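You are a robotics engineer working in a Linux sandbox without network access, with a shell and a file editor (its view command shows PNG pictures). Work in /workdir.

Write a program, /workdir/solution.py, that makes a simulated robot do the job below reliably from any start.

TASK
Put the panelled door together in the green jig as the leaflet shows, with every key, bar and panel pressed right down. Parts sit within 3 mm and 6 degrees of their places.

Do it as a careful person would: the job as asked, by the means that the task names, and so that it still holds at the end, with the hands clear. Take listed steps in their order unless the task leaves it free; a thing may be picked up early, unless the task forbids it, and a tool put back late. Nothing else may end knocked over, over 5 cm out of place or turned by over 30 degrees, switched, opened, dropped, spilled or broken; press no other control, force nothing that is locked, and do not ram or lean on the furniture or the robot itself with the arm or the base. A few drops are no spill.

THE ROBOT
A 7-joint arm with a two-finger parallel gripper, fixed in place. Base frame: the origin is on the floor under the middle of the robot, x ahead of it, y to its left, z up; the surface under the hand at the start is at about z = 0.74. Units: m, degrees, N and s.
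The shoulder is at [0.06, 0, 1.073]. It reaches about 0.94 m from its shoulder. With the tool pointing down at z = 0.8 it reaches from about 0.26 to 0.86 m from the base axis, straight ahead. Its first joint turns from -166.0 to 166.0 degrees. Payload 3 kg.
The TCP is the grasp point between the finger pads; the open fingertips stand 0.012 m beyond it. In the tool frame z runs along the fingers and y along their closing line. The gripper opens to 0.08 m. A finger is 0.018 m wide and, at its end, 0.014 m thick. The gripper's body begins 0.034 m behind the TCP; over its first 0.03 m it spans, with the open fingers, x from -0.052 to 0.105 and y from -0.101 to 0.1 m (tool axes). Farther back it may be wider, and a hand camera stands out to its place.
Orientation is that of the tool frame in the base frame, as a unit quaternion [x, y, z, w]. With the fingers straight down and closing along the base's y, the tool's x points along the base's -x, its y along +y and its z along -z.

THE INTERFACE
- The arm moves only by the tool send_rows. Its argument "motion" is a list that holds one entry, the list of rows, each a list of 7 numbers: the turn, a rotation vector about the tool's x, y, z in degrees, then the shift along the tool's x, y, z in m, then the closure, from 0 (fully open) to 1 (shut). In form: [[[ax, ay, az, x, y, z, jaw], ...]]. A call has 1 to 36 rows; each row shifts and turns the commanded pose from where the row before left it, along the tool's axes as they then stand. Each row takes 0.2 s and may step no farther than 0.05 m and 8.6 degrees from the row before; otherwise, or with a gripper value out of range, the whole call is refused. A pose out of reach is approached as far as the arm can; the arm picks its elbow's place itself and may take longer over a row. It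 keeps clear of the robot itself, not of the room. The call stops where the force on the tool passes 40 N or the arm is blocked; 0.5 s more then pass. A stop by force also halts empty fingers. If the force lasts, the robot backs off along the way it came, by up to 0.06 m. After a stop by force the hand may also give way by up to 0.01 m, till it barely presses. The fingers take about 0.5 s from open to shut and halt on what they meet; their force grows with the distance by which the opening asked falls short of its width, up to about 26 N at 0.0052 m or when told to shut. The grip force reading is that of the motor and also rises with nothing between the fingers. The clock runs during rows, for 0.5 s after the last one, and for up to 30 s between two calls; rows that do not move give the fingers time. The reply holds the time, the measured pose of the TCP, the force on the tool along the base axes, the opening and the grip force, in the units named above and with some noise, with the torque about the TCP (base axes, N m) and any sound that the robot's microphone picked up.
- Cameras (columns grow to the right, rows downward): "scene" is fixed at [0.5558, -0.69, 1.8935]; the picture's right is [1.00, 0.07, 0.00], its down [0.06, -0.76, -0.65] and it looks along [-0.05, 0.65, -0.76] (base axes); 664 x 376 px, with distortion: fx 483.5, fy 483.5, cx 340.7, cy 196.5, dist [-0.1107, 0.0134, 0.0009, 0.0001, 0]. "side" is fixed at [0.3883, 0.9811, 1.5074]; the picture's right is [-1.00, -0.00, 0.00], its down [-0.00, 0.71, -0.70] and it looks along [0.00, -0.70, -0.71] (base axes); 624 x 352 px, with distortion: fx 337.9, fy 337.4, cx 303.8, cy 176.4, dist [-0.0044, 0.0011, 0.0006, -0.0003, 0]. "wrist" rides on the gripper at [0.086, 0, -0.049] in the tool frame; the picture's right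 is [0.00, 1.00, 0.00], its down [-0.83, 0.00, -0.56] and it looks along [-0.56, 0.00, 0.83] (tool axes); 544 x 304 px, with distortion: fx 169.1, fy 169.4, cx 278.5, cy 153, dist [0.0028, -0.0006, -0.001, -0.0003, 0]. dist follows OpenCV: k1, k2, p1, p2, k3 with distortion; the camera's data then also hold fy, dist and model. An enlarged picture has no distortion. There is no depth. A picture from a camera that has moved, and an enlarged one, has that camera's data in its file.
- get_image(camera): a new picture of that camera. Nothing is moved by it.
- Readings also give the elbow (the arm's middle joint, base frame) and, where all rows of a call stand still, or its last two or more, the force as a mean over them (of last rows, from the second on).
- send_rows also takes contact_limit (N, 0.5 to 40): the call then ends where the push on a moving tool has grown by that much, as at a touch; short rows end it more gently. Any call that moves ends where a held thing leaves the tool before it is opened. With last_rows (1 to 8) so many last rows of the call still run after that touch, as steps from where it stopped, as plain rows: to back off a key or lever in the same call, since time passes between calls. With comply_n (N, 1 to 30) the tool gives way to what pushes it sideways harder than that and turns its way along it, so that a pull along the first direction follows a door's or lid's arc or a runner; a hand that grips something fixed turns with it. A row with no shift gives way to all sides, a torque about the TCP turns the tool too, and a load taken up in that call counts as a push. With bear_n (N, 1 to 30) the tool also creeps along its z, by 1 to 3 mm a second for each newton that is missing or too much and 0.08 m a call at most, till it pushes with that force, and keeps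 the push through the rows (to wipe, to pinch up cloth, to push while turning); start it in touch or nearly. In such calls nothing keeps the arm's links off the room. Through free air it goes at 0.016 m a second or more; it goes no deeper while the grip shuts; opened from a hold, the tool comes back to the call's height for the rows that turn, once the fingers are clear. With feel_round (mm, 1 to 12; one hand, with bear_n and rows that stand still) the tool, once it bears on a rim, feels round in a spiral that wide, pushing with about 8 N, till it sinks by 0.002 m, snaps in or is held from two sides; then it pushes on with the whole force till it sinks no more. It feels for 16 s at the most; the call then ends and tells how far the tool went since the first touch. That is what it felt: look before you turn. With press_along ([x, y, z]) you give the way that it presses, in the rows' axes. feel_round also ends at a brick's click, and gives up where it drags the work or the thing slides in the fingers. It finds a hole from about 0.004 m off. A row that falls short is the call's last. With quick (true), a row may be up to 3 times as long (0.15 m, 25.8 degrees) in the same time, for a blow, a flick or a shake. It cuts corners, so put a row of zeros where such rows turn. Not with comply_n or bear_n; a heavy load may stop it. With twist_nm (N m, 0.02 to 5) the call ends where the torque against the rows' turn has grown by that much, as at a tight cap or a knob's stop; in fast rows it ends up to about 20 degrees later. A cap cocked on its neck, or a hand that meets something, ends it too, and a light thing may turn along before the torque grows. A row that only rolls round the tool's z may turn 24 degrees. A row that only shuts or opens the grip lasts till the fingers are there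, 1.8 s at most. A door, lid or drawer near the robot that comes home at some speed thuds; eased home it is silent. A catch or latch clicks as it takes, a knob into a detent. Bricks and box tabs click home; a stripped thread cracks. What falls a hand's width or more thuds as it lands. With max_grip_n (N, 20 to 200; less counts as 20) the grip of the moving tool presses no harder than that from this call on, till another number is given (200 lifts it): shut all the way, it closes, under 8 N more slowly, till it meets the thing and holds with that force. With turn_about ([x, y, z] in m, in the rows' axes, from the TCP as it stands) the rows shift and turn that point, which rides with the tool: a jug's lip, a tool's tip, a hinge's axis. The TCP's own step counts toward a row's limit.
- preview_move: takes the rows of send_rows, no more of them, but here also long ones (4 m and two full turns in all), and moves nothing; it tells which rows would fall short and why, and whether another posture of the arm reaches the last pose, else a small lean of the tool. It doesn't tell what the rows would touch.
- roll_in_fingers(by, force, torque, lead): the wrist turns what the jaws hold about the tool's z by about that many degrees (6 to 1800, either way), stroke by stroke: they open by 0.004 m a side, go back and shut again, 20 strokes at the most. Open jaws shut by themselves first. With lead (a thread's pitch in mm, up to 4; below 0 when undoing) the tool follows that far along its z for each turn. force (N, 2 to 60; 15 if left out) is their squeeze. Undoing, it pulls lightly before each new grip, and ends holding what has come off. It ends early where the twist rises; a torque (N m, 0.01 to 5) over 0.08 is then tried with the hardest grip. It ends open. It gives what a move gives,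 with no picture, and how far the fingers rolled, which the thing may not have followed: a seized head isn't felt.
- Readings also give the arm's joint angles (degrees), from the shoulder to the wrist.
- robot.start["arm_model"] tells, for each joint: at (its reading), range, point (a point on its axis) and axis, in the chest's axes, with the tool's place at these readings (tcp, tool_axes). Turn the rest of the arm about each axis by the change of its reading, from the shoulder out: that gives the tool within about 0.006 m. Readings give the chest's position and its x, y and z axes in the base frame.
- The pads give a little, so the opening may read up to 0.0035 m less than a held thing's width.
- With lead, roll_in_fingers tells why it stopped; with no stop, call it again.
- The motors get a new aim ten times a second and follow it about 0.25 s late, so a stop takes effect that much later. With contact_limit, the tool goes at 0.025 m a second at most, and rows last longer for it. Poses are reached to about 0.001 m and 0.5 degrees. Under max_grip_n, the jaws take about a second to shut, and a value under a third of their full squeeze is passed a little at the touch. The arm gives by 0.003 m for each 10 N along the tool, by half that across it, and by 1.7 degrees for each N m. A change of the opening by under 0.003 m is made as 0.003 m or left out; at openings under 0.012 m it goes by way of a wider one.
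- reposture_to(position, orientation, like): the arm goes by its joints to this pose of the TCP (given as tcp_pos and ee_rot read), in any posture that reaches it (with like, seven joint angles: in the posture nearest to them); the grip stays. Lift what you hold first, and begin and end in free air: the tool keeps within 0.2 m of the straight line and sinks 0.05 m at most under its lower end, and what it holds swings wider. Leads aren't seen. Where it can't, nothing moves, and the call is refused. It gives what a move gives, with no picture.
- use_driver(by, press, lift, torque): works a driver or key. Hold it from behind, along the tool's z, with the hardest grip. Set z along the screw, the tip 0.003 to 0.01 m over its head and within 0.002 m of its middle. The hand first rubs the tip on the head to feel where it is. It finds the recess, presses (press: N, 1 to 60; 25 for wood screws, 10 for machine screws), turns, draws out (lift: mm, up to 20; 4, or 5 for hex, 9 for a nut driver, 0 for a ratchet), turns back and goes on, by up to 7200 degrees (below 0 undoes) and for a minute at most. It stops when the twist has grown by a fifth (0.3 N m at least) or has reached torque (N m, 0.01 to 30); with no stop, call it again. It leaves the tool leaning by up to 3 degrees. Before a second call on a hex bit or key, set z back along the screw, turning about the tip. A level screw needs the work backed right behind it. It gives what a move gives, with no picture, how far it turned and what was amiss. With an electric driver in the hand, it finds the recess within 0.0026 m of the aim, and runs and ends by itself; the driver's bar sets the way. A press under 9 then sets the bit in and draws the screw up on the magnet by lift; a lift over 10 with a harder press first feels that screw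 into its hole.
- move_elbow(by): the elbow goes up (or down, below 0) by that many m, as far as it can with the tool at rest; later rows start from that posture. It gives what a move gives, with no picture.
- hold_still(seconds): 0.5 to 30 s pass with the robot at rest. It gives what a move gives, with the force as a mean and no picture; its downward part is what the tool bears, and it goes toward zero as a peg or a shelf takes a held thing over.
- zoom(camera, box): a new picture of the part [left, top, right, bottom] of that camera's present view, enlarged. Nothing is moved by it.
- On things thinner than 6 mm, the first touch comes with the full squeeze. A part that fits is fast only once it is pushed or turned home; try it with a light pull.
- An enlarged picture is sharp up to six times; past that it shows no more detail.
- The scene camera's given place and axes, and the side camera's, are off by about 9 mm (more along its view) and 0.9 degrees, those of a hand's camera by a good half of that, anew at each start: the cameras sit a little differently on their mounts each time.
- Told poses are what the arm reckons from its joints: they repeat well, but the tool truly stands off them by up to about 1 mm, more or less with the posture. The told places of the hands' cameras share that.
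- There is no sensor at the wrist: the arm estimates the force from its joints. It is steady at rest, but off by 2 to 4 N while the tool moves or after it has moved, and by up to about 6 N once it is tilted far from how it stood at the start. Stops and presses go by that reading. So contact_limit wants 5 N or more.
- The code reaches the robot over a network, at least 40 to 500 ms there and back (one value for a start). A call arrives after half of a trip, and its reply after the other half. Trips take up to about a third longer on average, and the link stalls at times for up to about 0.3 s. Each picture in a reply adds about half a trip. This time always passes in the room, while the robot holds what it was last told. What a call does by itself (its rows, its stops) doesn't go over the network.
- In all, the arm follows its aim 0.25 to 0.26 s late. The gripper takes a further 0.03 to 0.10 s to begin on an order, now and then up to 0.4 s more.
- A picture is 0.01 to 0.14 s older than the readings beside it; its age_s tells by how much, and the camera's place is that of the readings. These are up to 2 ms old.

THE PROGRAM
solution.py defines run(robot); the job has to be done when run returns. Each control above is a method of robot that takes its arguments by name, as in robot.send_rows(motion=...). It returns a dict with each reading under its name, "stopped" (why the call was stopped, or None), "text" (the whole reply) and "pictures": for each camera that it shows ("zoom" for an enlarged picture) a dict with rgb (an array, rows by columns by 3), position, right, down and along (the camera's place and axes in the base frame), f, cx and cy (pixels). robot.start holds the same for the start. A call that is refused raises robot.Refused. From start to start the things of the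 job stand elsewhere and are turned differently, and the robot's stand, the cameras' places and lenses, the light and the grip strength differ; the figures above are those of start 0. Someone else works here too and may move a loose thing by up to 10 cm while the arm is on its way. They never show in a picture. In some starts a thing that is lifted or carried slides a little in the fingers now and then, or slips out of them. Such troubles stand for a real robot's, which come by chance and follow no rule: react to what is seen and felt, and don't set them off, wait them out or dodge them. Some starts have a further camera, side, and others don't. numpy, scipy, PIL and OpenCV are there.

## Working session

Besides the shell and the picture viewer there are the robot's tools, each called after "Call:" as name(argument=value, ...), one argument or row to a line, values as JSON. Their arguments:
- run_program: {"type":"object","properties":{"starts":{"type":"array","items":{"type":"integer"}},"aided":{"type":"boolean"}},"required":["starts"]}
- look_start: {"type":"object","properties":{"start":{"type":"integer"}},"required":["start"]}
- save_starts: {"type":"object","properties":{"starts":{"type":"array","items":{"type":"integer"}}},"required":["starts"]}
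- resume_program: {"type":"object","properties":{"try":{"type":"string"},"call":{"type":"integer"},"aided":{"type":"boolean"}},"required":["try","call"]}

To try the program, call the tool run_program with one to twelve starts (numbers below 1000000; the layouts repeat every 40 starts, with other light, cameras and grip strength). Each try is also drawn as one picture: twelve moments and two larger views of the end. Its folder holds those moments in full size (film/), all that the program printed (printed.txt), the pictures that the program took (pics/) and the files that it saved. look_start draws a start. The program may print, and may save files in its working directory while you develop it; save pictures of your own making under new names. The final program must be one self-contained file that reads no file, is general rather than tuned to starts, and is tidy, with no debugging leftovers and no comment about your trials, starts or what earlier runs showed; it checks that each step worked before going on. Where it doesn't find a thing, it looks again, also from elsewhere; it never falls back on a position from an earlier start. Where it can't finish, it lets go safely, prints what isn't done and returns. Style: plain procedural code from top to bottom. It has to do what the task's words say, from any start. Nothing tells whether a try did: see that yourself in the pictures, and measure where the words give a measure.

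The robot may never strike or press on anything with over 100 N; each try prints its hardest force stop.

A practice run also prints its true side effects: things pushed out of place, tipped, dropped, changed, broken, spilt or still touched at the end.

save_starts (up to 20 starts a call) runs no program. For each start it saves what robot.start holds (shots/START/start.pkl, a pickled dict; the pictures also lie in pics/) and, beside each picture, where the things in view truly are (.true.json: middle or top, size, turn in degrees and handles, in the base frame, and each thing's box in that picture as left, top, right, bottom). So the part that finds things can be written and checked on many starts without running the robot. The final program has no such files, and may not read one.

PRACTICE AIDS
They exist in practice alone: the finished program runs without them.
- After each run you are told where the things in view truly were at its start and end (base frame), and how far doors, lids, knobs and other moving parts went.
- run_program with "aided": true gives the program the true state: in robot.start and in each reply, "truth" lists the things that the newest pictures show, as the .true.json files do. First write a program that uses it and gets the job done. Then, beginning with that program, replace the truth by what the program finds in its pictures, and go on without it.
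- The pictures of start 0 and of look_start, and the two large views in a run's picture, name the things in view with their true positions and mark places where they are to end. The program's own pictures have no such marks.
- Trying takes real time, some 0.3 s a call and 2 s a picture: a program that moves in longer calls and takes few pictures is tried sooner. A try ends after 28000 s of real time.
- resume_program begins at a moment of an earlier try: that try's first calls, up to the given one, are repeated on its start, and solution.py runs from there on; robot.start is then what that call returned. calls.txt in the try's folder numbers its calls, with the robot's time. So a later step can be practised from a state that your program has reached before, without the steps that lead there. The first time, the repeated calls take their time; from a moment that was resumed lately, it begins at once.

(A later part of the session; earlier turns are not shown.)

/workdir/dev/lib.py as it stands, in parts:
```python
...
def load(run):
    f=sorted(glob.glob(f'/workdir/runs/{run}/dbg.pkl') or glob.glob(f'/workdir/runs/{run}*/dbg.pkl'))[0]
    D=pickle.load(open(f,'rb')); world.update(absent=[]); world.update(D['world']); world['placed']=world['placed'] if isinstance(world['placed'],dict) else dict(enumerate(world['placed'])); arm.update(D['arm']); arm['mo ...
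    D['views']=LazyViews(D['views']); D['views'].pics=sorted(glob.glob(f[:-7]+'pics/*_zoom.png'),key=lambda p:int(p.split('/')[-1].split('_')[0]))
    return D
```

```bash
cd /workdir && cat src/40_vision.py src/60_find.py
```

```text
# ---------------------------------------------------------------- pictures

def told_pose(shot):
    T = pose(np.array(shot['position']) * 1000)
    T[:3, :3] = Rotation.from_matrix(np.array([shot['right'], shot['down'], shot['along']]).T).as_matrix()
    return T


def take(camera, points=None, most=4.0):
    """A new view, enlarged round the points (wrist camera only) by no more than most."""
    whole = arm['robot'].start['pictures'][camera]
    size = np.array(whole['rgb'].shape[1::-1])
    middle, span = size / 2, size
    if points is not None:
        lens = {'eye': arm['tool'] @ arm['mount'], 'f': whole['f'], 'centre': (whole['cx'], whole['cy'])}
        pixels = np.clip(project(lens, points), 0, size)
        span = size * np.clip(((np.ptp(pixels, axis=0) + 12) / size).max(), 1 / most, 1)
        middle = np.clip((pixels.min(0) + pixels.max(0)) / 2, span / 2, size - span / 2)
    box = np.r_[middle - span / 2, middle + span / 2].round().astype(int).tolist()
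    shot = arm['robot'].zoom(camera=camera, box=box)['pictures']['zoom']
    view = {'image': shot['rgb'].astype(np.float32), 'f': shot['f'], 'centre': np.array([shot['cx'], shot['cy']]) - 0.5,
            'told': told_pose(shot), 'eye': told_pose(shot), 'fingers': []}
    if camera == 'wrist':
        view.update(reading=arm['tool'], opening=arm['opening'])
        mount_view(view)
    dbg_view(view)  #dev
    return view


def mount_view(view):
    """Works out where the tool, the camera and the fingers truly were."""
    view['tool'] = pose(-arm['offset']) @ view['told'] @ inv(arm['told mount'])
    view['eye'] = view['tool'] @ arm['mount']
    view['fingers'] = fingers_at(view['tool'], view['opening'])


def fingers_at(tool, opening):
    return [(world['models']['finger'], tool @ pose(yaw=a) @ pose((0, opening / 2, 0))) for a in (0, 180)]


def bodies_of(parts):
    return [(world['models'][name], T) for name, T in parts]


def centre_of(name, T):
    model = world['models'][name]
    return apply(T, (model['low'] + model['high']) / 2)


def project(view, points):
    q = apply(inv(view['eye']), points)
    return q[..., :2] / np.maximum(q[..., 2:], 1) * view['f'] + view['centre']


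def in_picture(view, pixels, margin=0):
    return ((pixels > margin) & (pixels < np.array(view['image'].shape[1::-1]) - 1 - margin)).all(-1)


def sample(image, pixels, how=cv2.INTER_LINEAR):
    """The image's values at a two-dimensional array of pixels."""
    pixels = np.clip(pixels, -9, 9999).astype(np.float32)
    return cv2.remap(image, pixels[..., 0], pixels[..., 1], how, borderMode=cv2.BORDER_REPLICATE)


def grid(frame, half, step, z=0.0):
    """Points of a square grid in a frame's plane, rows along its y."""
    x, y = np.meshgrid(*2 * [np.arange(-half, half + step / 2, step)])
    return apply(frame, np.stack([x, y, 0 * x + z], -1))


# ---------------------------------------------------------------- fitting models to edges

def edges_of(view, model, T, others):
    """The edge points of a body that a view shows: their numbers, pixels and normals in the picture."""
    points = apply(T, model['points'])
    pixels = project(view, points)
    shown = np.flatnonzero(in_picture(view, pixels, 3))
    shown = shown[~hidden(points[shown], view['eye'][:3, 3], [(model, T)] + others + view['fingers'])]
    along = project(view, points[shown] + model['ways'][shown] @ T[:3, :3].T) - pixels[shown]
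    return shown, pixels[shown], along[:, ::-1] * (-1, 1)


def outline(view, model, T, others, apart):
    """Numbers and weights of the edge points that lie clear of the next edge by some pixels."""
    shown, pixels, normals = edges_of(view, model, T, others)
    if len(shown) < 3:
        return shown, np.zeros(len(shown))
    length = np.linalg.norm(normals, axis=1) * model['spacing']
    weights = np.minimum(length / 3, 1)
    if apart:
        near = [(m, S) for m, S in others + view['fingers'] if gap_between(model, T, m, S) < 30]
        for m, S in near:
            weights *= ~inside(m, apply(inv(S) @ T, model['points'][shown]), 1.2)
        crowd = np.vstack([pixels] + [edges_of(view, m, S, [(model, T)])[1] for m, S in near])
        offsets = crowd[cKDTree(crowd).query(pixels, min(16, len(crowd)))[1]] - pixels[:, None]
        across = np.abs((offsets * unit(normals)[:, None]).sum(-1))
        along = np.abs((offsets * unit(normals)[:, None, ::-1] * (1, -1)).sum(-1))
        weights *= np.where(((across > 0.4) & (across < apart) & (along < 1 + 0.6 * length[:, None])).any(1), 0.1, 1)
    return shown, weights


def gap_between(model, T, other, S):
    local = apply(inv(S) @ T, model['points'][::5])
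    return np.linalg.norm(np.maximum(0, np.maximum(other['low'] - local, local - other['high'])), axis=1).min()


def edge_offsets(view, points, ways, reach):
    """For each point: how far across its edge the picture has one, how clear that is, and the pixels per mm."""
    pixels = project(view, points)
    along = unit(project(view, points + 0.1 * ways) - pixels)
    normals = along[:, ::-1] * (-1, 1)
    steps = np.arange(-reach - 2, reach + 3)
    line = pixels[:, None] + steps[:, None] * normals[:, None]
    profile = sum(sample(view['image'], line + side * along[:, None], cv2.INTER_CUBIC) for side in (-1.5, 0, 1.5)) / 3
    slope = np.linalg.norm(profile[:, 2:] - profile[:, :-2], axis=-1) / 2
    clear = np.clip((slope[:, 1:-1] - 2) / (4 + 0.05 * profile[:, 2:-2].mean(-1)), 0, 2)
    clear *= (slope[:, 1:-1] >= slope[:, 2:]) & (slope[:, 1:-1] > slope[:, :-2]) & in_picture(view, line[:, 2:-2], 1)
    rows, best = np.arange(len(points)), (clear * np.exp(-2 * (steps[2:-2] / reach) ** 2)).argmax(1)
    a, b, c = (slope[rows, best + k] for k in range(3))
    offset = steps[best + 2] + np.clip(0.5 * (a - c) / np.minimum(a - 2 * b + c, -1e-6), -1, 1)
    q = apply(inv(view['eye']), points)
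    gain = np.c_[normals, -(normals * q[:, :2]).sum(1) / q[:, 2]] * view['f'] / q[:, 2:]
    return offset, np.minimum(clear[rows, best], 1), gain @ view['eye'][:3, :3].T


def edge_equations(view, model, T, seen, reach):
    """Edge points, with their pixels per mm, their offsets from the picture's edges and their weights."""
    shown, weights = seen
    points = apply(T, model['points'][shown])
    offset, clear, gain = edge_offsets(view, points, model['ways'][shown] @ T[:3, :3].T, max(reach, 3))
    return points, gain, offset, 0.3 * weights * clear / (1 + (offset / (0.3 * reach)) ** 2) ** 2


def agreement(views, name, T, others=()):
    """The share of a body's edges that the views bear out; its long edges and those at either end count alike."""
    model, agreed, total = world['models'][name], np.zeros(3), np.zeros(3)
    for view in views:
        shown, weights = outline(view, model, T, list(others), 2.0)
        if len(shown):
            points, ways = model['points'][shown], model['ways'][shown]
            offset, clear, _ = edge_offsets(view, apply(T, points), ways @ T[:3, :3].T, 3)
            group = np.where(np.abs(ways[:, 0]) > 0.9, 2, points[:, 0] > 0)
            agreed += np.bincount(group, weights * clear * np.exp(-0.5 * (offset / 0.8) ** 2), 3)
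            total += np.bincount(group, weights, 3)
    return np.cbrt(np.prod((agreed + 2 * agreed.sum() / (total.sum() + 2)) / (total + 2)))


def jacobian_in(frame, points, gain):
    """How the offsets change with a twist given in a frame."""
    local = gain @ frame[:3, :3]
    return np.c_[local, np.radians(np.cross(apply(inv(frame), points), local))]


def correction(views, parts, frame, sigma, others=(), start=np.eye(4), reaches=(6, 4, 3, 2)):
    """The small motion, held back by sigma (a twist in the frame), that lays parts on the edges in the views."""
    stiffness, C = np.array(sigma, float) ** -2, start
    for reach in reaches:
        moved = [(model, C @ T) for model, T in bodies_of(parts)]
        seen = [(view, k, outline(view, *moved[k], moved[:k] + moved[k + 1:] + list(others), 2.5 * (reach <= 3)))
                for view in views for k in range(len(parts))]
        for _ in range(3):
            H, b = np.diag(stiffness), -stiffness * untwist(inv(frame) @ C @ frame)
            for view, k, edges in seen:
                if len(edges[0]):
                    points, gain, offset, weight = edge_equations(view, moved[k][0], C @ parts[k][1], edges, reach)
                    J = jacobian_in(frame, points, gain)
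                    H, b = H + J.T @ (J * weight[:, None]), b + J.T @ (weight * offset)
            C = frame @ twist(np.linalg.solve(H, b)) @ inv(frame) @ C
    return C


def fit(views, name, T, sigma, others=(), frame=None, prior=None, reaches=(6, 4, 3, 2)):
    """A body's pose refined from T, held near the prior, and how well the views agree with it."""
    prior = T if prior is None else prior
    frame = pose(centre_of(name, prior) - prior[:3, 3]) @ prior if frame is None else frame
    T = correction(views, [(name, prior)], frame, sigma, others, T @ inv(prior), reaches) @ prior
    return T, agreement(views, name, T, others)


def edge_maps(view, blur):
    """How clearly an edge of each of twelve directions runs through each pixel."""
    if ('maps', blur) not in view:
        image = cv2.GaussianBlur(view['image'], (0, 0), 0.8)
        gx, gy = (cv2.Sobel(image, -1, k, 1 - k, scale=1 / 8) for k in (1, 0))
        xx, xy, yy = (cv2.GaussianBlur((a * b).sum(-1), (0, 0), 1) for a, b in ((gx, gx), (gx, gy), (gy, gy)))
        level = xx + yy + (4 + 0.06 * image.mean(-1)) ** 2
        maps = [((xx - yy) * np.cos(a) + 2 * xy * np.sin(a)) / level for a in np.radians(np.arange(0, 360, 30))]
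        maps = [cv2.GaussianBlur((np.maximum(m, 0) ** 2).astype(np.float32), (0, 0), blur) for m in maps]
        view['maps', blur] = np.pad(maps, ((0, 0), (1, 1), (1, 1)))
    return view['maps', blur]


def search(views, name, T, spread, others=(), frame=None, step=2.5):
    """The pose within a spread (a twist in the frame) at which a body's edges match best."""
    model = world['models'][name]
    frame = pose(centre_of(name, T) - T[:3, 3]) @ T if frame is None else frame
    seen = [(v, *outline(v, model, T, list(others), 0)) for v in views]
    seen = [(v, shown[::1 + len(shown) // 250], w[::1 + len(shown) // 250]) for v, shown, w in seen if len(shown) > 5]
    if not seen:
        return T
    view, points = seen[0][0], apply(T, model['points'][seen[0][1]])
    ranges = []
    for axis, reach in zip(np.eye(6), spread):
        moved = project(view, apply(frame @ twist(axis) @ inv(frame), points)) - project(view, points)
        ranges.append(np.linspace(-reach, reach, 1 + 2 * int(np.ceil(reach * np.linalg.norm(moved, axis=1).mean() / step))))
    if np.prod([len(r) for r in ranges]) > 30000:
        T = search(views, name, T, spread, others, frame, 1.4 * step)
        return search(views, name, T, [np.ptp(r[:2]) * 0.9 for r in ranges], others, frame, step)
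    twists = np.stack(np.meshgrid(*ranges), -1).reshape(-1, 6)
    poses = np.tile(np.eye(4), (len(twists), 1, 1))
    poses[:, :3, :3], poses[:, :3, 3] = Rotation.from_rotvec(twists[:, 3:], degrees=True).as_matrix(), twists[:, :3]
    poses = frame @ poses @ inv(frame) @ T
    score = np.zeros(len(poses))
    for view, shown, weights in seen:
        maps = edge_maps(view, round(0.4 * step, 1))
        ends = np.c_[np.vstack([model['points'][shown], (model['points'] + model['ways'])[shown]]), np.ones(2 * len(shown))]
        for first in range(0, len(poses), 3000):
            q = (inv(view['eye']) @ poses[first:first + 3000])[:, :3].astype(np.float32) @ ends.T.astype(np.float32)
            (u, u2), (v, v2) = (np.split(q[:, k] / np.maximum(q[:, 2], 1) * view['f'], 2, 1) for k in (0, 1))
            way = np.round(np.arctan2(u2 - u, v - v2) * 12 / np.pi).astype(int) % 12
            column = np.clip(u + view['centre'][0] + 1.5, 0, maps.shape[2] - 1).astype(int)
            row = np.clip(v + view['centre'][1] + 1.5, 0, maps.shape[1] - 1).astype(int)
            score[first:first + 3000] += maps[way, row, column] @ weights
    return poses[score.argmax()]


# ---------------------------------------------------------------- finding the loose parts

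def placed_parts():
    return [('jig', world['jig'])] + [(name, world['jig'] @ seat) for name, seat in world['placed'].values()]


def fixed_parts():
    return placed_parts() + [('leaflet', world['leaflet'])]


def tint(view, name):
    """A picture in which the part's wood is brighter than table and mats."""
    return np.log(cv2.GaussianBlur(view['image'], (0, 0), 0.8) + 8) @ np.float32(KIT[name]['tint'])


def table_area(view, ground):
    """Which points of a plan view lie within the blue table top."""
    pixels = project(view, ground)
    r, g, b = np.log(sample(cv2.blur(view['image'], (5, 5)), pixels) + 8).transpose(2, 0, 1)
    seen = in_picture(view, pixels, 2)
    cool = cv2.erode(np.uint8(seen & (r - b < min(np.percentile((r - b)[seen], 10) + 0.15, 0.15))), np.ones((3, 3)))
    area = np.zeros(seen.shape, np.uint8)
    if cool.any():
        cv2.fillConvexPoly(area, cv2.convexHull(cv2.findNonZero(cool)), 1)
    return seen & (cv2.dilate(area, np.ones((5, 5))) > 0)


def candidates(view, name, middle, known):
    """Level poses at which a view's colours suggest a part, best first, with their contrast."""
    model, step = world['models'][name], 2.0
    height = KIT[name]['face']
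    ground = grid(pose((*middle[:2], MAT_HEIGHT + height)), 320, step)
    local = grid(np.eye(4), step * (model['high'][0] // step + 12), step, height - 0.1)
    body = inside(model, local)
    ring = cv2.dilate(np.uint8(body), np.ones((9, 9))) - cv2.dilate(np.uint8(body), np.ones((3, 3)))
    yaws = range(0, KIT[name]['symmetry'], int(np.clip(300 / model['high'][0], 2, 15)))
    score, yaws = best_matches(sample(tint(view, name), project(view, ground)),
                               np.float32(body / body.sum() - ring / ring.sum()), yaws)
    peaks = (score == cv2.dilate(score, np.ones((7, 7)))) & (score > 0.2) & table_area(view, ground)
    spots, score, yaws = ground[peaks], score[peaks], yaws[peaks]
    free = ~hidden(spots, view['eye'][:3, 3], bodies_of(known) + view['fingers'])
    return [(pose(spots[k] - (0, 0, height), yaws[k]), score[k]) for k in np.argsort(-score) if free[k]]


def overlaps(name, T, parts):
    core = apply(T, world['models'][name]['core'])
    return any(inside(m, apply(inv(S), core)).mean() > 0.15 for m, S in bodies_of(parts)
               if np.linalg.norm(S[:3, 3] - T[:3, 3]) < m['high'][0] + world['models'][name]['high'][0] + 50)


def parts_in(view, names, middle):
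    """The loose parts of these kinds that a wide view shows."""
    found = []
    for name in names:
        missing = KIT[name]['count'] - sum(n == name for n, _ in placed_parts())
        known, tried, rated = fixed_parts() + found, [(n, T) for n, T in world['absent'] if n == name], []
        for T, contrast in candidates(view, name, middle, known) if missing else []:
            if len(rated) > missing + 3 or overlaps(name, T, known + tried):
                continue
            agreed = 1.0
            if name != 'key':
                turns = (0, 180) if KIT[name]['symmetry'] == 360 else (0,)
                spread = (10 + 0.16 * world['models'][name]['high'][0], 7, 0, 0, 0, 3)
                starts = [search([view], name, T @ pose(yaw=a), spread, step=1.3) for a in turns]
                T, agreed = max((fit([view], name, S, (3, 3, 3, 3, 2, 3), bodies_of(known), reaches=(3, 2)) for S in starts),
                                key=lambda f: f[1])
            tried.append((name, T))
            rated.append((agreed, contrast, T))
        rated.sort(key=lambda r: -r[0] * r[1])
        if rated: dbg('rated', name, ' '.join('%.2f/%.2f' % r[:2] for r in rated))  #dev
        for agreed, contrast, T in rated:
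            if missing and np.greater((agreed, contrast), KIT[name]['glimpse']).all() and not overlaps(name, T, fixed_parts() + found):
                found.append((name, T))
                missing -= 1
    return found


def survey(name, near=None):
    """Looks over the table, from one place after another, till a part of this kind shows; first round a point, if given."""
    left = name in ('stile', 'rail', 'key')
    side, kinds = (-1, list(KIT)[:3]) if left else (1, list(KIT)[3:])
    spots = [(360 * side, -10), (450 * side, 70), (280 * side, -110), (0, 0), (-360 * side, -10)]
    for middle in [near] * (near is not None) + [apply(world['jig'], (x, y, 0)) for x, y in spots]:
        heading = bearing_of(middle)
        view = view_of(middle, grid(pose(middle, yaw_of(world['jig'])), 210, 420).reshape(-1, 3),
                       itertools.product((430, 390), (heading, heading + 180), (5, 15, 25, 35)))
        if view:
            found = parts_in(view, kinds, middle)
            dbg_draw(view, found)  #dev
            found.sort(key=lambda part: np.linalg.norm(part[1][:2, 3] - (0 if near is None else near[:2])))
            world['loose'] = found + [(n, T) for n, T in world['loose'] if n not in kinds]
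            if any(n == name for n, _ in found):
                return
    world['absent'] = []


def settled(name, T):
    """Where a part that is let go in this pose comes to rest, unless it topples."""
    points, below = world['models'][name]['points'], bodies_of(placed_parts())
    while apply(T, points)[:, 2].min() > MAT_HEIGHT + 1 and not any(
            inside(model, apply(inv(S) @ T, points), -1).any() for model, S in below):
        T = lowered(T, 2)
    return T


def about_centre(name, T, degrees):
    """A pose turned about the part's centre, by a rotation vector in its own frame."""
    centre = centre_of(name, np.eye(4))
    return T @ pose(centre) @ turn(degrees) @ pose(-centre)


def best_pose(views, name, guess, others):
    """The pose near a guess that explains the views best, however the part lies, and how well it does."""
    size = world['models'][name]['high'][0]
    spread = np.array([14, 14, 16, 0, 0, np.clip(400 / size, 4, 15)])
    starts = [[guess]]
    if name == 'key':
        level = pose(centre_of(name, guess)) @ pose(-centre_of(name, np.eye(4)))
        starts += [[about_centre(name, level @ pose(yaw=yaw), lie) for yaw in range(0, 180, 30)]
                   for lie in ((0, 0, 0), (90, 0, 0), (0, 90, 0))]

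    def refined(T, spread, step):
        frame = pose(centre_of(name, T), yaw_of(T))
        T = search(views, name, T, spread, others, frame, step)
        T = search(views, name, T, np.minimum(spread, (2, 2, 2, 5, 60 / size, 60 / size)), others, frame, step / 2)
        T, agreed = fit(views, name, T, (3, 3, 3, 5, 5, 5), others)
        return T, agreed * (corners_of(name, T)[:, 2].min() > TABLE_HEIGHT - 3.5)

    fits = []
    for group in starts:
        fits = sorted(fits + [refined(T, spread, 6) for T in group], key=lambda f: -f[1])
        if fits[0][1] > 0.66:
            return fits[0]
    leaning = (*spread[:3] / 2, 30, np.clip(1200 / size, 10, 30), spread[5])
    for T in [guess] * (name != 'key') + [T for T, _ in fits[:4]]:
        fits = sorted(fits + [refined(T, leaning, 6)], key=lambda f: -f[1])
        if fits[0][1] > 0.66:
            break
    return fits[0]


def close_views(name, T, turns):
    """Views of a part from near by, from headings that are turned so far off the arm's own."""
    centre = centre_of(name, T)
    away = 130 + 0.7 * world['models'][name]['high'][0]
    views = [view_of(centre, box_of(name, T, 24),
                     itertools.product((away, away + 40), bearing_of(centre) + turned * np.array([1, 4, 2.5, 0]), (25, 12, 35, 45, 55)))
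             for turned in turns]
    return [view for view in views if view]


def examine(name, guess, others):
    """The exact pose of a part that lies near the guess, and the views that show it; None if it isn't there."""
    for turns in ((-35, 35), (50, -20)):
        views = close_views(name, guess, turns)
        if not views:
            return None
        T, agreed = best_pose(views, name, guess, bodies_of(others))
        dbg('examine', name, T[:3, 3], lean_of(T), agreed, 'moved', np.linalg.norm(centre_of(name, T) - centre_of(name, guess)))  #dev
        for view in views: dbg_draw(view, [(name, T)])  #dev
        if agreed < 0.3 or agreed > KIT[name]['sure'] + 0.12 and np.linalg.norm(centre_of(name, T) - centre_of(name, guess)) < 8:
            break
        guess = T
    if name == 'key' and world['spots'] and not upright(T):
        # A key's two ends look alike; one that has toppled off the mat lies with its top outward.
        outward = unit(centre_of(name, T) - np.mean(world['spots'], 0))
        T = T if T[:3, 2] @ (outward + (0, 0, 2)) > 0 else about_centre(name, T, (180, 0, 0))
    return (T, views) if agreed > KIT[name]['sure'] else None


def locate(name):
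    """Finds a loose part of a kind and takes it off the list; gives its exact pose and close views of it, or None."""
    near = None
    for _ in range(4):
        if not any(n == name for n, _ in world['loose']):
            survey(name, near)
        part = next((p for p in world['loose'] if p[0] == name), None)
        if part is None:
            return None
        world['loose'] = [p for p in world['loose'] if p is not part]
        found = examine(*part, placed_parts() + world['loose'])
        if found:
            return found
        world['absent'] += [part] * (near is not None)
        near, world['loose'] = np.r_[part[1][:2, 3], MAT_HEIGHT], []
    return None
```

```bash
cd /workdir && cat dev/tail_dbg.py dev/lib.py resume.sh build.sh dev/show2.py; ls runs | tail -20; ls runs/029_start5; ls start0/pics
```

```text
import pickle, time, traceback, resource
np.set_printoptions(suppress=True, linewidth=200, precision=2)
DBG = {'views': [], 'draws': [], 'log': [], 'file': None, 't0': time.time()}
def dbg(*a):
    line = ' '.join('%.2f' % x if isinstance(x, float) else str(x) for x in a)
    DBG['file'].write('%d|v%d ' % (len(DBG['log']), len(DBG['views']) - 1) + line + '\n'); DBG['file'].flush()
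def dbg_view(v):
    v['n'] = len(DBG['views'])
    DBG['views'].append({k: x for k, x in v.items() if k not in ('image', 'fingers')})
def dbg_draw(v, parts):
    DBG['draws'].append((v['n'], [(n, T.copy()) for n, T in parts]))
def dbg_save():
    pickle.dump(dict(views=DBG['views'], snaps=DBG.get('snaps'), draws=DBG['draws'], log=DBG['log'], start=DBG['start'], world={k: x for k, x in world.items() if k != 'models'},
                     arm={k: x for k, x in arm.items() if k != 'robot'}), open('dbg.pkl', 'wb'))
def dbg_snap():
    import copy
    n = DBG.get('base', 0) + sum(not isinstance(o, str) for _, _, o in DBG['log'])
    DBG.setdefault('snaps', {})[n] = copy.deepcopy(({k: x for k, x in world.items() if k != 'models'}, {k: x for k, x in arm.items() if k != 'robot'}))
    dbg('-- call', n); dbg_save()
def resume(robot, name, n):
    D = pickle.load(open('/workdir/runs/%s/dbg.pkl' % name, 'rb')); DBG['base'] = n
    w, a = D['snaps'][n]; robot.start = DBG['start'] = D['start']
    world.update(w, models=kit_models()); arm.update(a, robot=robot)
class Rec:
    def __init__(s, r): s.r = r; s.start = r.start; s.Refused = r.Refused
    def __getattr__(s, k):
        def f(**a):
            try: o = getattr(s.r, k)(**a)
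            except s.r.Refused as e:
                DBG['log'].append((k, a, str(e))); dbg('REFUSED', k, str(e)[:200]); raise
            DBG['log'].append((k, a, {x: y for x, y in o.items() if x != 'pictures'}))
            if o.get('stopped') and 'contact_limit' not in a: dbg('STOP', k, o['stopped'])
            for w in ('thud', 'sound', 'heard'):
                if w in o.get('text', ''): dbg('TEXT', [l for l in o['text'].split('\n') if w in l]); break
            if o.get('truth') and 'jig' in world:
                t = o['truth']; t = t['things'] if isinstance(t, dict) else t
                for x in t:
                    c = apply(inv(world['jig']), np.array(x['centre']) * 1000)
                    if 'bar' in x['name'] and abs(c[0]) < 45 and abs(c[1]) < 8 and c[2] < 27:
                        key = 'M' if abs(c[0]) < 15 else 'XA' if c[0] < 0 else 'XB'
                        z = (round(x['foot_top_z'][0] * 1000 - (754 if key == 'M' else 759)), round(x['foot_top_z'][1] * 1000 - 772))
                        if DBG.get(key) != z: DBG[key] = z; dbg('BAR', key, z, k)
            return o
        return f
main = run
def run(robot):
    DBG['file'] = open('dbg.txt', 'w'); DBG['start'] = robot.start
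    try: main(Rec(robot))
    except Exception: dbg(traceback.format_exc()); print(traceback.format_exc()[-600:])
    dbg_save()
    print('real', int(time.time() - DBG['t0']), 's; cpu', int(time.process_time()), 's; MB', resource.getrusage(resource.RUSAGE_SELF).ru_maxrss // 1024, 'calls', len(DBG['log']), 'placed', len(world.get('placed', [])))
import glob,pickle,sys,time,json
for f in sorted(glob.glob('/workdir/src/*.py')): exec(compile(open(f).read(),f,'exec'))
sys.path.insert(0,'/workdir/dev'); from mont import mont
np.set_printoptions(suppress=True,linewidth=200,precision=2)
world['models']=kit_models()
def draw(v,bodies,sc=1.5,flip=True,text=None):
    im=cv2.resize(np.ascontiguousarray(v['image'].clip(0,255).astype(np.uint8)[...,::-1]),None,fx=sc,fy=sc,interpolation=cv2.INTER_CUBIC)
    B=[(world['models'][n] if isinstance(n,str) else n,T) for n,T in bodies]
    for k,(m,T) in enumerate(B):
        uv=edges_of(v,m,T,B[:k]+B[k+1:])[1]
        for u in ((uv+.5)*sc-.5): cv2.circle(im,(int(round(u[0]*16)),int(round(u[1]*16))),8,(255,0,255),-1,cv2.LINE_AA,4)
    im=np.ascontiguousarray(im[::-1,::-1]) if flip else im
    if text: cv2.putText(im,text,(4,14),0,0.45,(0,255,255),1)
    return im
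def survey_views(s):
    st=pickle.load(open(f'/workdir/shots/{s}/start.pkl','rb')); note(st)
    arm['told mount']=arm['mount']=inv(arm['tool'])@told_pose(st['pictures']['wrist']); arm['offset']=np.zeros(3)
    J,L=pickle.load(open(f'/workdir/runs/009_start{s}/log.pkl','rb')); V=[]
    for v in L:
        w=dict(image=v['rgb'].astype(np.float32),f=v['f'],centre=v['c'],told=v['told'],eye=v['told'],fingers=[],tag=v['tag'],reading=v['tool'],opening=v['opening'])
        if v['tag']!='scene': mount_view(w)
        V.append(w)
    return V
S12=[0,1,6,11,12,15,17,18,21,26,31,35]
def truth(s):
    out={}
    for c in ('scene','side','wrist'):
        for t in json.load(open(f'/workdir/shots/{s}/pics/000_{c}.true.json'))['things']: out[(t['name'],tuple(t['centre']))]=t
    return list(out.values())
NAME={'short mitred rail':'rail','long middle bar':'middle bar','butterfly key':'key','oak panel':'oak panel','long mitred stile':'stile','short cross bar':'cross bar','walnut panel':'walnut panel'}
def views32():
    P=pickle.load(open('/workdir/runs/008_start32/pics.pkl','rb')); X,B,E=pickle.load(open('/workdir/dev/ba3.pkl','rb'))[:3]
    V=[dict(image=p['rgb'].astype(np.float32),f=p['f'],centre=np.array([p['cx'],p['cy']])-.5,eye=told_pose(p)@twist(e)@X['X'],fingers=[],tag=p['tag']) for p,e in zip(P,E)]
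    N={'cross':'cross bar','middle':'middle bar','panel':'oak panel'}
    return V,[(N.get(n,n),T) for n,T in B]
def dbg(*a): pass
dbg_view=dbg_draw=dbg_snap=dbg
class LazyViews(list):
    def __getitem__(s,n):
        v=list.__getitem__(s,n)
        if 'fingers' not in v:
            v['image']=v['image'].astype(np.float32) if 'image' in v else cv2.imread(s.pics[n])[...,::-1].astype(np.float32)
            if 'reading' in v: mount_view(v)
            else: v['fingers']=[]
        return v
def load(run):
    f=sorted(glob.glob(f'/workdir/runs/{run}/dbg.pkl') or glob.glob(f'/workdir/runs/{run}*/dbg.pkl'))[0]
    D=pickle.load(open(f,'rb')); world.update(absent=[]); world.update(D['world']); world['placed']=world['placed'] if isinstance(world['placed'],dict) else dict(enumerate(world['placed'])); arm.update(D['arm']); arm['model']['shoulder']=(arm['model']['chest']+arm['model']['point'][0])[:2]
    D['views']=LazyViews(D['views']); D['views'].pics=sorted(glob.glob(f[:-7]+'pics/*_zoom.png'),key=lambda p:int(p.split('/')[-1].split('_')[0]))
    return D
#!/bin/bash
# usage: resume.sh TRY CALL [python statement]
cd /workdir
printf "\n\ndef run(robot):\n    resume(robot, '$1', $2)\n    ${3:-assemble()}\n" > /tmp/tail_resume.py
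./build.sh /tmp/tail_resume.py
#!/bin/bash
cd /workdir
if [ "$1" = final ]; then cat src/*.py | grep -v '#dev$' > solution.py; else cat src/*.py $1 dev/tail_dbg.py > solution.py; fi
python -c "import ast;ast.parse(open('solution.py').read())"; wc -l solution.py
exec(open('/workdir/dev/lib.py').read())
ims=[]; sc=float(sys.argv[3])
for run,ks in eval(sys.argv[1]):
    D=load(run)
    for k in ks:
        v=D['views'][abs(k)]; d=[p for n,p in D['draws'] if n==k]
        ims.append(draw(v,(d[-1] if d else []),sc,flip='tool' in v,text=run[4:]+' '+str(k)))
mont(ims,int(sys.argv[2]),'/tmp/a.png')
019_start8
020_start1
021_start1
022_start1
023_start1
024_start1
025_start1
026_start1
027_start1
028_start1
029_start1
029_start10
029_start2
029_start21
029_start23
029_start25
029_start33
029_start39
029_start5
029_start7
calls.txt
dbg.pkl
dbg.txt
film
film.png
pics
printed.txt
solution.py
000_scene.json
000_scene.png
000_side.json
000_side.png
000_wrist.json
000_wrist.png
```

View /workdir/start0/pics/000_scene.png

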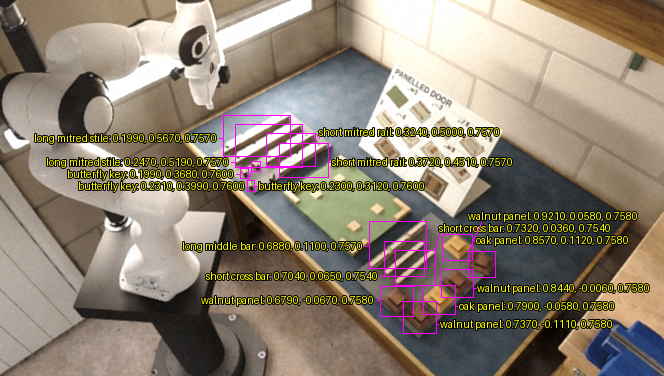

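```bash
cd /workdir && for s in 39 5 10 7; do echo "### $s"; awk '/===== 8 /,0' runs/029_start$s/dbg.txt | grep -E "=====|BAR|press|LOST|STOP|roomiest|plan" | awk '/===== 12 /{exit} {print}' | cut -c1-120; done; ls pics dev
```

```text
### 39
314|v69 ===== 8 middle bar
320|v72 plan fit [  0.   0.  19.   0. 180.   0.] (12, 10)
327|v73 roomiest [ 0.03 -0.05  0.  ]
334|v75 BAR M (16, 16) send_rows
335|v75 BAR M (15, 15) send_rows
336|v75 BAR M (10, 10) send_rows
343|v76 BAR M (8, 8) send_rows
344|v76 BAR M (0, 0) send_rows
345|v76 press 1.21 1.26
347|v77 ===== 9 cross bar
351|v79 plan fit [-19.    0.   14.5   0.  180.    0. ] (12, 10)
358|v80 roomiest [ 0.13 -0.04  0.  ]
369|v82 BAR XA (12, 12) send_rows
376|v83 BAR XA (11, 11) send_rows
377|v83 BAR XA (0, 0) send_rows
378|v83 BAR XA (0, 10) send_rows
378|v83 press 1.30 1.25
380|v84 ===== 10 cross bar
384|v86 plan fit [-19.    0.   14.5   0.  180.    0. ] (12, 10)
391|v87 roomiest [-0.03 -0.02  0.02]
399|v89 BAR XB (11, 12) send_rows
400|v89 BAR XB (0, 0) send_rows
410|v90 press 1.21 1.26
412|v91 ===== 11 oak panel
416|v93 plan fit [  0.   0.  23.   0. 180.   0.] (34, 10)
423|v94 roomiest [ 0.06 -0.23  0.03]
425|v94 STOP reposture_to the held thing left the tool; the commanded pose is now the measured one
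425|v94 LOST oak panel [201.62  49.52  41.2 ]
435|v99 plan fit [  0.   0.  23.   0. 180.   0.] (34, 10)
442|v100 roomiest [ 0.06 -0.23  0.03]
460|v103 press 1.31 1.25
### 5
317|v73 ===== 8 middle bar
323|v76 plan fit [  0.   0.  19.   0. 180.   0.] (12, 10)
330|v77 roomiest [-0.21 -0.03  0.  ]
337|v79 BAR M (15, 16) send_rows
338|v79 BAR M (10, 10) send_rows
340|v80 BAR M (8, 11) send_rows
341|v80 BAR M (9, 11) send_rows
345|v80 BAR M (9, 9) send_rows
346|v80 BAR M (0, 0) send_rows
347|v80 press 1.16 1.11
349|v81 ===== 9 cross bar
353|v83 plan fit [-19.    0.   14.5   0.  180.    0. ] (12, 10)
360|v84 roomiest [ 0.16 -0.06  0.04]
371|v86 BAR XA (12, 12) send_rows
374|v87 BAR XA (11, 12) send_rows
380|v87 BAR XA (0, 0) send_rows
381|v87 BAR XA (0, 10) send_rows
381|v87 press 1.56 1.16
383|v88 ===== 10 cross bar
387|v90 plan fit [-19.    0.   14.5   0.  180.    0. ] (12, 10)
394|v91 roomiest [-0.01 -0.03  0.02]
403|v93 BAR XB (9, 11) send_rows
410|v94 BAR XB (2, 11) send_rows
411|v94 BAR XA (0, 9) send_rows
411|v94 BAR XB (0, 0) send_rows
412|v94 BAR XA (0, 10) send_rows
412|v94 press 1.06 1.16
414|v95 ===== 11 oak panel
418|v97 plan fit [  0.   0.  23.   0. 180.   0.] (34, 10)
425|v98 roomiest [ 0.14 -0.1  -0.01]
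432|v100 BAR XA (0, 9) send_rows
433|v100 BAR XA (0, 10) send_rows
436|v100 BAR XA (1, 2) send_rows
438|v101 BAR XA (1, 1) send_rows
439|v101 BAR XA (0, 9) send_rows
445|v101 press 1.17 1.16
### 10
288|v63 ===== 8 middle bar
294|v66 plan fit [  0.   0.  19.   0. 180.   0.] (12, 10)
301|v67 roomiest [-0.15 -0.03  0.01]
307|v69 BAR M (17, 17) send_rows
308|v69 BAR M (15, 16) send_rows
309|v69 BAR M (14, 15) send_rows
310|v69 BAR M (15, 16) send_rows
311|v69 BAR M (14, 15) send_rows
312|v69 BAR M (10, 13) send_rows
313|v69 BAR M (9, 13) send_rows
321|v70 BAR M (4, 13) send_rows
322|v70 press 9.04 0.43
330|v74 plan fit [  0.   0.  19.   0. 180.   0.] (12, 10)
337|v75 roomiest [-0.15 -0.03  0.01]
343|v77 BAR M (17, 18) send_rows
344|v77 BAR M (15, 16) send_rows
345|v77 BAR M (14, 15) send_rows
346|v77 BAR M (10, 11) send_rows
353|v78 BAR M (7, 8) send_rows
354|v78 BAR M (0, 1) send_rows
355|v78 press 0.94 0.43
357|v79 ===== 9 cross bar
361|v81 plan fit [-19.    0.   14.5   0.  180.    0. ] (12, 10)
368|v82 roomiest [0.08 0.05 0.01]
379|v84 BAR XA (11, 12) send_rows
379|v84 BAR M (0, 2) send_rows
386|v85 BAR XA (11, 11) send_rows
387|v85 BAR XA (0, 0) send_rows
388|v85 BAR XA (0, 10) send_rows
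388|v85 press 0.74 0.43
390|v86 ===== 10 cross bar
394|v88 plan fit [-19.    0.   14.5   0.  180.    0. ] (12, 10)
401|v89 roomiest [-0.23  0.02  0.01]
409|v91 BAR XB (11, 13) send_rows
416|v92 BAR XB (11, 12) send_rows
417|v92 BAR XA (0, 1) send_rows
417|v92 BAR XB (0, 1) send_rows
417|v92 BAR M (0, 1) send_rows
418|v92 BAR XA (1, 1) send_rows
418|v92 BAR XB (1, 1) send_rows
418|v92 BAR M (0, 2) send_rows
418|v92 press 0.93 0.43
420|v93 ===== 11 oak panel
424|v95 plan fit [  0.   0.  23.   0. 180.   0.] (34, 10)
431|v96 roomiest [-0.01  0.06 -0.04]
442|v98 BAR XA (0, 5) send_rows
442|v98 BAR XB (1, 5) send_rows
443|v98 BAR XA (0, 10) send_rows
443|v98 BAR XB (0, 10) send_rows
445|v99 BAR XB (0, 11) send_rows
446|v99 BAR M (13, 15) send_rows
449|v99 BAR XA (1, 10) send_rows
449|v99 BAR XB (0, 12) send_rows
449|v99 BAR M (0, 2) send_rows
460|v101 press 1.04 0.44
### 7
339|v77 ===== 8 middle bar
345|v80 plan fit [  0.   0.  19.   0. 180.   0.] (12, 10)
352|v81 roomiest [-0.19 -0.03 -0.01]
356|v82 BAR M (18, 18) send_rows
357|v82 BAR M (18, 19) zoom
358|v83 BAR M (17, 18) send_rows
359|v83 BAR M (15, 16) send_rows
360|v83 BAR M (9, 10) send_rows
368|v84 BAR M (0, 0) send_rows
369|v84 press 0.41 0.17
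371|v85 ===== 9 cross bar
375|v87 plan fit [-19.    0.   14.5   0.  180.    0. ] (12, 10)
382|v88 roomiest [-0.05 -0.05  0.04]
390|v90 BAR XA (15, 16) send_rows
391|v90 BAR XA (8, 9) send_rows
393|v91 BAR XA (0, 0) send_rows
401|v91 press 0.12 0.24
403|v92 ===== 10 cross bar
407|v94 plan fit [-19.    0.   14.5   0.  180.    0. ] (12, 10)
414|v95 roomiest [ 0.05 -0.01  0.03]
422|v97 BAR XB (15, 16) send_rows
424|v97 BAR XB (12, 12) send_rows
432|v98 BAR XA (0, 1) send_rows
432|v98 BAR XB (0, 0) send_rows
433|v98 BAR XA (0, 0) send_rows
433|v98 BAR XB (0, 9) send_rows
433|v98 press 0.40 0.18
435|v99 ===== 11 oak panel
439|v101 plan fit [  0.   0.  23.   0. 180.   0.] (34, 10)
446|v102 roomiest [0.22 0.13 0.02]
466|v105 press -0.09 0.24
dev:
ba.py
ba1.pkl
ba2.pkl
ba2.py
ba3.pkl
ba3.py
base.py
brief.sh
cal.pkl
cases_bar.py
digest.py
ed.py
last.py
lib.py
meas.py
mont.py
show.py
show2.py
stat_in.py
stat_load.py
t_bar.py
t_cal.py
t_det.py
t_exam.py
t_keys.py
t_mis.py
t_reach.py
t_reach2.py
t_rise.py
t_surv.py
tail_dbg.py
tail_e0.py
tail_e1.py
tail_e2.py
tail_e3.py
tail_e4.py
tail_e5.py
tail_e6.py
tail_e7.py
tail_e8.py
tail_e9.py
tail_exp1.py
tail_exp2.py
tail_exp3.py
tail_exp4.py
tail_survey.py
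tr.sh
tr2.py

pics:
```

```bash
cd /workdir && cat dev/tail_e0.py; echo; cat dev/tail_e9.py; for r in 020 021 022 023 024 025 026 027 028; do echo $r $(wc -l < runs/${r}_start1/dbg.txt); done; grep -v "steer\|feel" runs/028_start1/dbg.txt | cut -c1-170 | head -70
```

```text
def tell(tag):
    o = arm['robot'].r.get_image(camera='wrist')
    t = o['truth']; t = t['things'] if isinstance(t, dict) else t
    s = ''
    for x in t:
        if 'bar' in x['name'] and np.linalg.norm(np.array(x['centre'][:2]) * 1000 - world['jig'][:2, 3]) < 70:
            s += ' | %s c%s tilt %s z%s' % (x['name'][:10], x['centre'], x['tilt'], x['foot_top_z'])
    dbg('TRUTH', tag, apply(inv(world['jig']), arm['tool'][:3, 3]) - (0, 0, 30), s)

def poke(seat, x, force, heading=None):
    spot = apply(world['jig'] @ seat, (x, 0, 13.1 + 12))
    top = hand(spot, yaw_of(arm['aim'] @ turn((0, 180, 0))) if heading is None else heading)
    travel(raised(top, 6)); jaws(0)
    tell('before %s' % x)
    feel_down(arm['tool'][2, 3] - spot[2] - 11, 7, 2)
    feel_down(22, force, 0.7 if force < 10 else 1.5)
    tell('down %s F%s' % (x, force))
    move(raised(top, 6), 10)
    tell('up')


def stepwise(n, dz, limit=18):
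    for k in range(n):
        send(rows_between(arm['aim'], lowered(arm['aim'], dz), 1) + still(3)); arm['aim'] = lowered(arm['aim'], dz)
        tq = [l for l in arm['text'].split('\n') if l.startswith('torque')]
        tell('step F %s %s' % (arm['force'], tq))
        if arm['force'][2] > limit: break

def poke2(y, depth):
    spot = apply(world['jig'], (-37, y, 18 + 12 + depth))
    top = hand(spot, yaw_of(world['jig']) + 90)
    travel(raised(top, 6)); jaws(0)
    feel_down(arm['tool'][2, 3] - spot[2] - 12, 7, 2)
    feel_down(12, 5, 0.7)
    tell('poke %s F %s' % (y, arm['force']))
    move(raised(top, 6), 10); tell('up')




def tell(tag):
    o = arm['robot'].r.get_image(camera='wrist')
    t = o['truth']; t = t['things'] if isinstance(t, dict) else t
    s = ''
    for x in t:
        if 'bar' in x['name'] and np.linalg.norm(np.array(x['centre'][:2]) * 1000 - world['jig'][:2, 3]) < 70:
            s += ' | %s c%s tilt %s z%s' % (x['name'][:10], x['centre'], x['tilt'], x['foot_top_z'])
    dbg('TRUTH', tag, apply(inv(world['jig']), arm['tool'][:3, 3]) - (0, 0, 30), s)

def poke(seat, x, force, heading=None):
    spot = apply(world['jig'] @ seat, (x, 0, 13.1 + 12))
    top = hand(spot, yaw_of(arm['aim'] @ turn((0, 180, 0))) if heading is None else heading)
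    travel(raised(top, 6)); jaws(0)
    tell('before %s' % x)
    feel_down(arm['tool'][2, 3] - spot[2] - 11, 7, 2)
    feel_down(22, force, 0.7 if force < 10 else 1.5)
    tell('down %s F%s' % (x, force))
    move(raised(top, 6), 10)
    tell('up')


def stepwise(n, dz, limit=18):
    for k in range(n):
        send(rows_between(arm['aim'], lowered(arm['aim'], dz), 1) + still(3)); arm['aim'] = lowered(arm['aim'], dz)
        tq = [l for l in arm['text'].split('\n') if l.startswith('torque')]
        tell('step F %s %s' % (arm['force'], tq))
        if arm['force'][2] > limit: break

def poke2(y, depth):
    spot = apply(world['jig'], (-37, y, 18 + 12 + depth))
    top = hand(spot, yaw_of(world['jig']) + 90)
    travel(raised(top, 6)); jaws(0)
    feel_down(arm['tool'][2, 3] - spot[2] - 12, 7, 2)
    feel_down(12, 5, 0.7)
    tell('poke %s F %s' % (y, arm['force']))
    move(raised(top, 6), 10); tell('up')



def tell(tag):
    o = arm['robot'].r.get_image(camera='wrist')
    t = o['truth']; t = t['things'] if isinstance(t, dict) else t
    s = ''
    for x in t:
        c = apply(inv(world['jig']), np.array(x['centre']) * 1000)
        if np.abs(c[:2]).max() < 135 and 'key' not in x['name']:
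            s += ' %s(%.0f %.0f z%.0f-%.0f)' % (x['name'].split()[-1][0], c[0], c[1], x['foot_top_z'][0] * 1000 - 754, x['foot_top_z'][1] * 1000 - 754)
    dbg('TRUTH', tag, s)

def lower_in(name, goal):
    J = world['jig']; held = arm['load'][1]
    seat = inv(J) @ goal @ held
    # the end that is nearer to the grip
    sign = np.sign(inv(held)[0, 3])
    side = np.sign(apply(seat, (sign * 75, 0, 0))[1])
    end = seat @ pose((sign * 75.2, 0, 0))
    for back in (4, 2, 1, 0.3):
        P = end @ pose((-sign * back, 0, 0)) @ turn((0, sign * 9, 0)) @ pose((-sign * 75.2, 0, 0))
        g = J @ P @ inv(held)
        move(lowered(g, -22), 5)
        steer(lowered(g, -13), (4.5, 3, 2, 3, 2))
        for k in range(1):
            feel_down(arm['tool'][2, 3] - g[2, 3] - 0.5, 6, 0.8)
            note(arm['robot'].hold_still(seconds=0.6))
            tell('stile notch back %s over %.1f F %s' % (back, arm['tool'][2, 3] - g[2, 3], arm['force']))
        move(lowered(g, -22), 2)
        look_at_load()
        held = arm['load'][1]
    for back in (4, 2, 1, 0.3):
        for s in (1, -1):
            P = pose((s * (112 - back), 0, 5), 0 if s * sign > 0 else 180) @ pose((-sign * 75.2, 0, 0))
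            g = J @ P @ inv(held)
            if posture(g) is not None: break
        travel(raised(g)); move(lowered(g, -22), 5)
        steer(lowered(g, -13), (4.5, 3, 2, 3, 2))
        feel_down(arm['tool'][2, 3] - g[2, 3] - 0.5, 6, 0.8)
        note(arm['robot'].hold_still(seconds=0.6))
        tell('rail notch back %s over %.1f F %s' % (back, arm['tool'][2, 3] - g[2, 3], arm['force']))
        move(lowered(g, -22), 2)
        look_at_load()
        held = arm['load'][1]
    raise SystemExit

def run(robot):
    resume(robot, '019_start1', 323)
    note(robot.hold_still(seconds=0.5))
    try: fetch_and_fit(9)
    except SystemExit: pass
020 129
021 88
022 126
023 64
024 144
025 66
026 79
027 77
028 79
1|v-1 -- call 324
3|v0 rated middle bar 0.88/0.81 0.18/0.74 0.19/0.66 0.29/0.35 0.22/0.42
3|v0 rated cross bar 0.91/1.09 0.92/1.04 0.53/0.57 0.39/0.54 0.39/0.32 0.19/0.29
3|v0 rated oak panel 0.87/0.71 0.90/0.63 0.79/0.31 0.81/0.28 0.78/0.29 0.52/0.25
3|v0 rated walnut panel 0.76/0.99 0.79/0.93 0.80/0.91 0.66/0.97 0.40/0.24
7|v2 examine cross bar [ 427.8  -453.07  746.56] 2.09 0.75 moved 1.74
7|v2 off [ 38.1  303.54  12.4 ]
7|v2 plan fit [-19.    0.   14.5   0.  180.    0. ] (12, 10)
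10|v3 last look [ 428.13 -453.06  746.54] 2.16 0.79
14|v3 grip 11.50 [-0.48 -0.01 -0.16  0.   -0.11 -0.28] [-1.7 -2.3  1.5]
14|v3 roomiest [-0.    0.02 -0.04]
17|v4 load [0.7  0.55 0.57] [-0.12 -0.36 -0.16  0.03  0.06  0.3 ]
19|v5 load [0.82 0.85 0.88] [ 0.01 -0.1  -0.13 -0.   -0.16  0.1 ]
19|v5 door [-0.18  0.01 -0.03 -0.01 -0.01  0.02]
27|v5 TRUTH stile notch back 4 over 11.1 F [-0.4 -1.5  1. ]  s(1 -84 z0-18) r(-121 -0 z0-18) b(-37 0 z17-52) s(-0 85 z0-18) r(121 1 z0-18)
29|v6 load [0.94 0.95 0.96] [-0.05  0.1  -0.1   0.01  0.25 -0.03]
36|v6 BAR XA (12, 12) send_rows
37|v6 TRUTH stile notch back 2 over 2.5 F [ 0.5 -1.7  1.1]  s(0 -84 z0-18) r(-121 -0 z0-18) b(-37 -1 z17-30) s(-1 84 z0-18) r(121 1 z0-18)
39|v7 load [0.19 0.88 0.95] [-0.18 -0.08 -1.27  0.02  8.8   0.02]
47|v7 TRUTH stile notch back 1 over 6.9 F [-2.5 -1.5 -0.1]  s(0 -84 z0-19) r(-121 -0 z0-18) b(-38 0 z18-39) s(-0 84 z0-18) r(121 1 z0-18)
49|v8 load [0.22 0.81 0.94] [-0.17 -0.03 -0.62  0.01  6.19  0.02]
57|v8 TRUTH stile notch back 0.3 over 8.7 F [-1.  -2.   0.3]  s(0 -84 z0-19) r(-121 -0 z0-18) b(-37 -1 z18-43) s(-0 84 z0-18) r(121 1 z0-18)
59|v9 load [0.47 0.66 0.95] [-1.69 -0.02  0.72 -0.08  4.4  -0.01]
69|v9 BAR XB (-5, 12) send_rows
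70|v9 TRUTH rail notch back 4 over 5.5 F [-1.7 -3.2  1.3]  s(0 -84 z0-18) r(-121 -0 z0-18) b(34 -1 z0-30) s(-0 84 z0-18) r(122 1 z0-18)
72|v10 load [0.33 0.31 0.5 ] [ 0.03 -0.07  0.03 -0.02  0.28 -0.02]
77|v10 BAR XB (6, 23) send_rows
78|v10 BAR XB (0, 18) send_rows
79|v10 TRUTH rail notch back 2 over 11.0 F [-2.6 -0.3  2.5]  s(0 -84 z0-18) r(-121 -0 z0-18) b(36 -1 z5-36) s(-1 84 z0-18) r(124 -0 z4-28)
81|v11 load [0.32 0.42 0.86] [-0.32  0.04  4.98 -0.1  11.46  0.11]
90|v11 BAR XB (-5, 16) send_rows
91|v11 BAR XB (-4, 17) hold_still
91|v11 TRUTH rail notch back 1 over 4.4 F [-4.8  4.4  5.3]  s(0 -84 z0-18) r(-121 -0 z0-18) b(39 -1 z1-35) s(-1 85 z0-20) r(125 -0 z-1-29)
93|v12 load [0.65 0.65 0.68] [-0.03 -0.01 -0.04  0.07 -0.05 -0.09]
100|v12 BAR XB (-5, 13) send_rows
101|v12 TRUTH rail notch back 0.3 over 2.0 F [-1.9 -2.6  2.6]  s(0 -84 z0-18) r(-121 -1 z0-18) b(39 0 z0-31) s(-1 85 z0-18) r(122 1 z0-18)
103|v13 load [0.15 0.14 0.61] [-1.88  0.05  2.32  0.17  0.53 -0.05]
```

```bash
cd /workdir && python - <<'E'
exec(open('/workdir/dev/lib.py').read())
D=load('029_start39')
k,a,o=D['log'][377]
print(o['text'][:900])
t=o['truth']; t=t['things'] if isinstance(t,dict) else t
for x in t:
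    if 'bar' in x['name']: print(x)
E
```

```text
time: 529.9
tcp_pos: [0.5074, 0.291, 0.8099]
ee_rot: [0.923, -0.384, 0.001, -0.002]
contact_force: [0.7, 0.0, -0.6]
torque: [0.03, 0.05, -0.17]
opening: 0.0797
grasp_force: 0.1
joint angles: [30.3, 24.2, 2.5, 130.3, -2.4, 25.2, -100.1]
elbow: [0.2351, 0.1062, 1.327]
joints allow a turn about the tool's z of: [260.0, -150.0]
chest position: [-0.0002, 0.0002, 1.073]
chest axes: [[1.0, 0.0, 0.0], [0.0, 1.0, -0.0001], [0.0, 0.0001, 1.0]]
{'name': 'short cross bar', 'centre': [0.508, 0.291, 0.77], 'size': [0.15, 0.012, 0.013], 'yaw': 45.0, 'tilt': 4, 'foot_top_z': [0.759, 0.782]}
{'name': 'short cross bar', 'centre': [0.729, 0.023, 0.754], 'size': [0.15, 0.012, 0.013], 'yaw': 50.0, 'tilt': 0, 'foot_top_z': [0.748, 0.761]}
{'name': 'long middle bar', 'centre': [0.535, 0.265, 0.763], 'size': [0.224, 0.02, 0.018], 'yaw': 135.0, 'tilt': 0, 'foot_top_z': [0.754, 0.772]}
```

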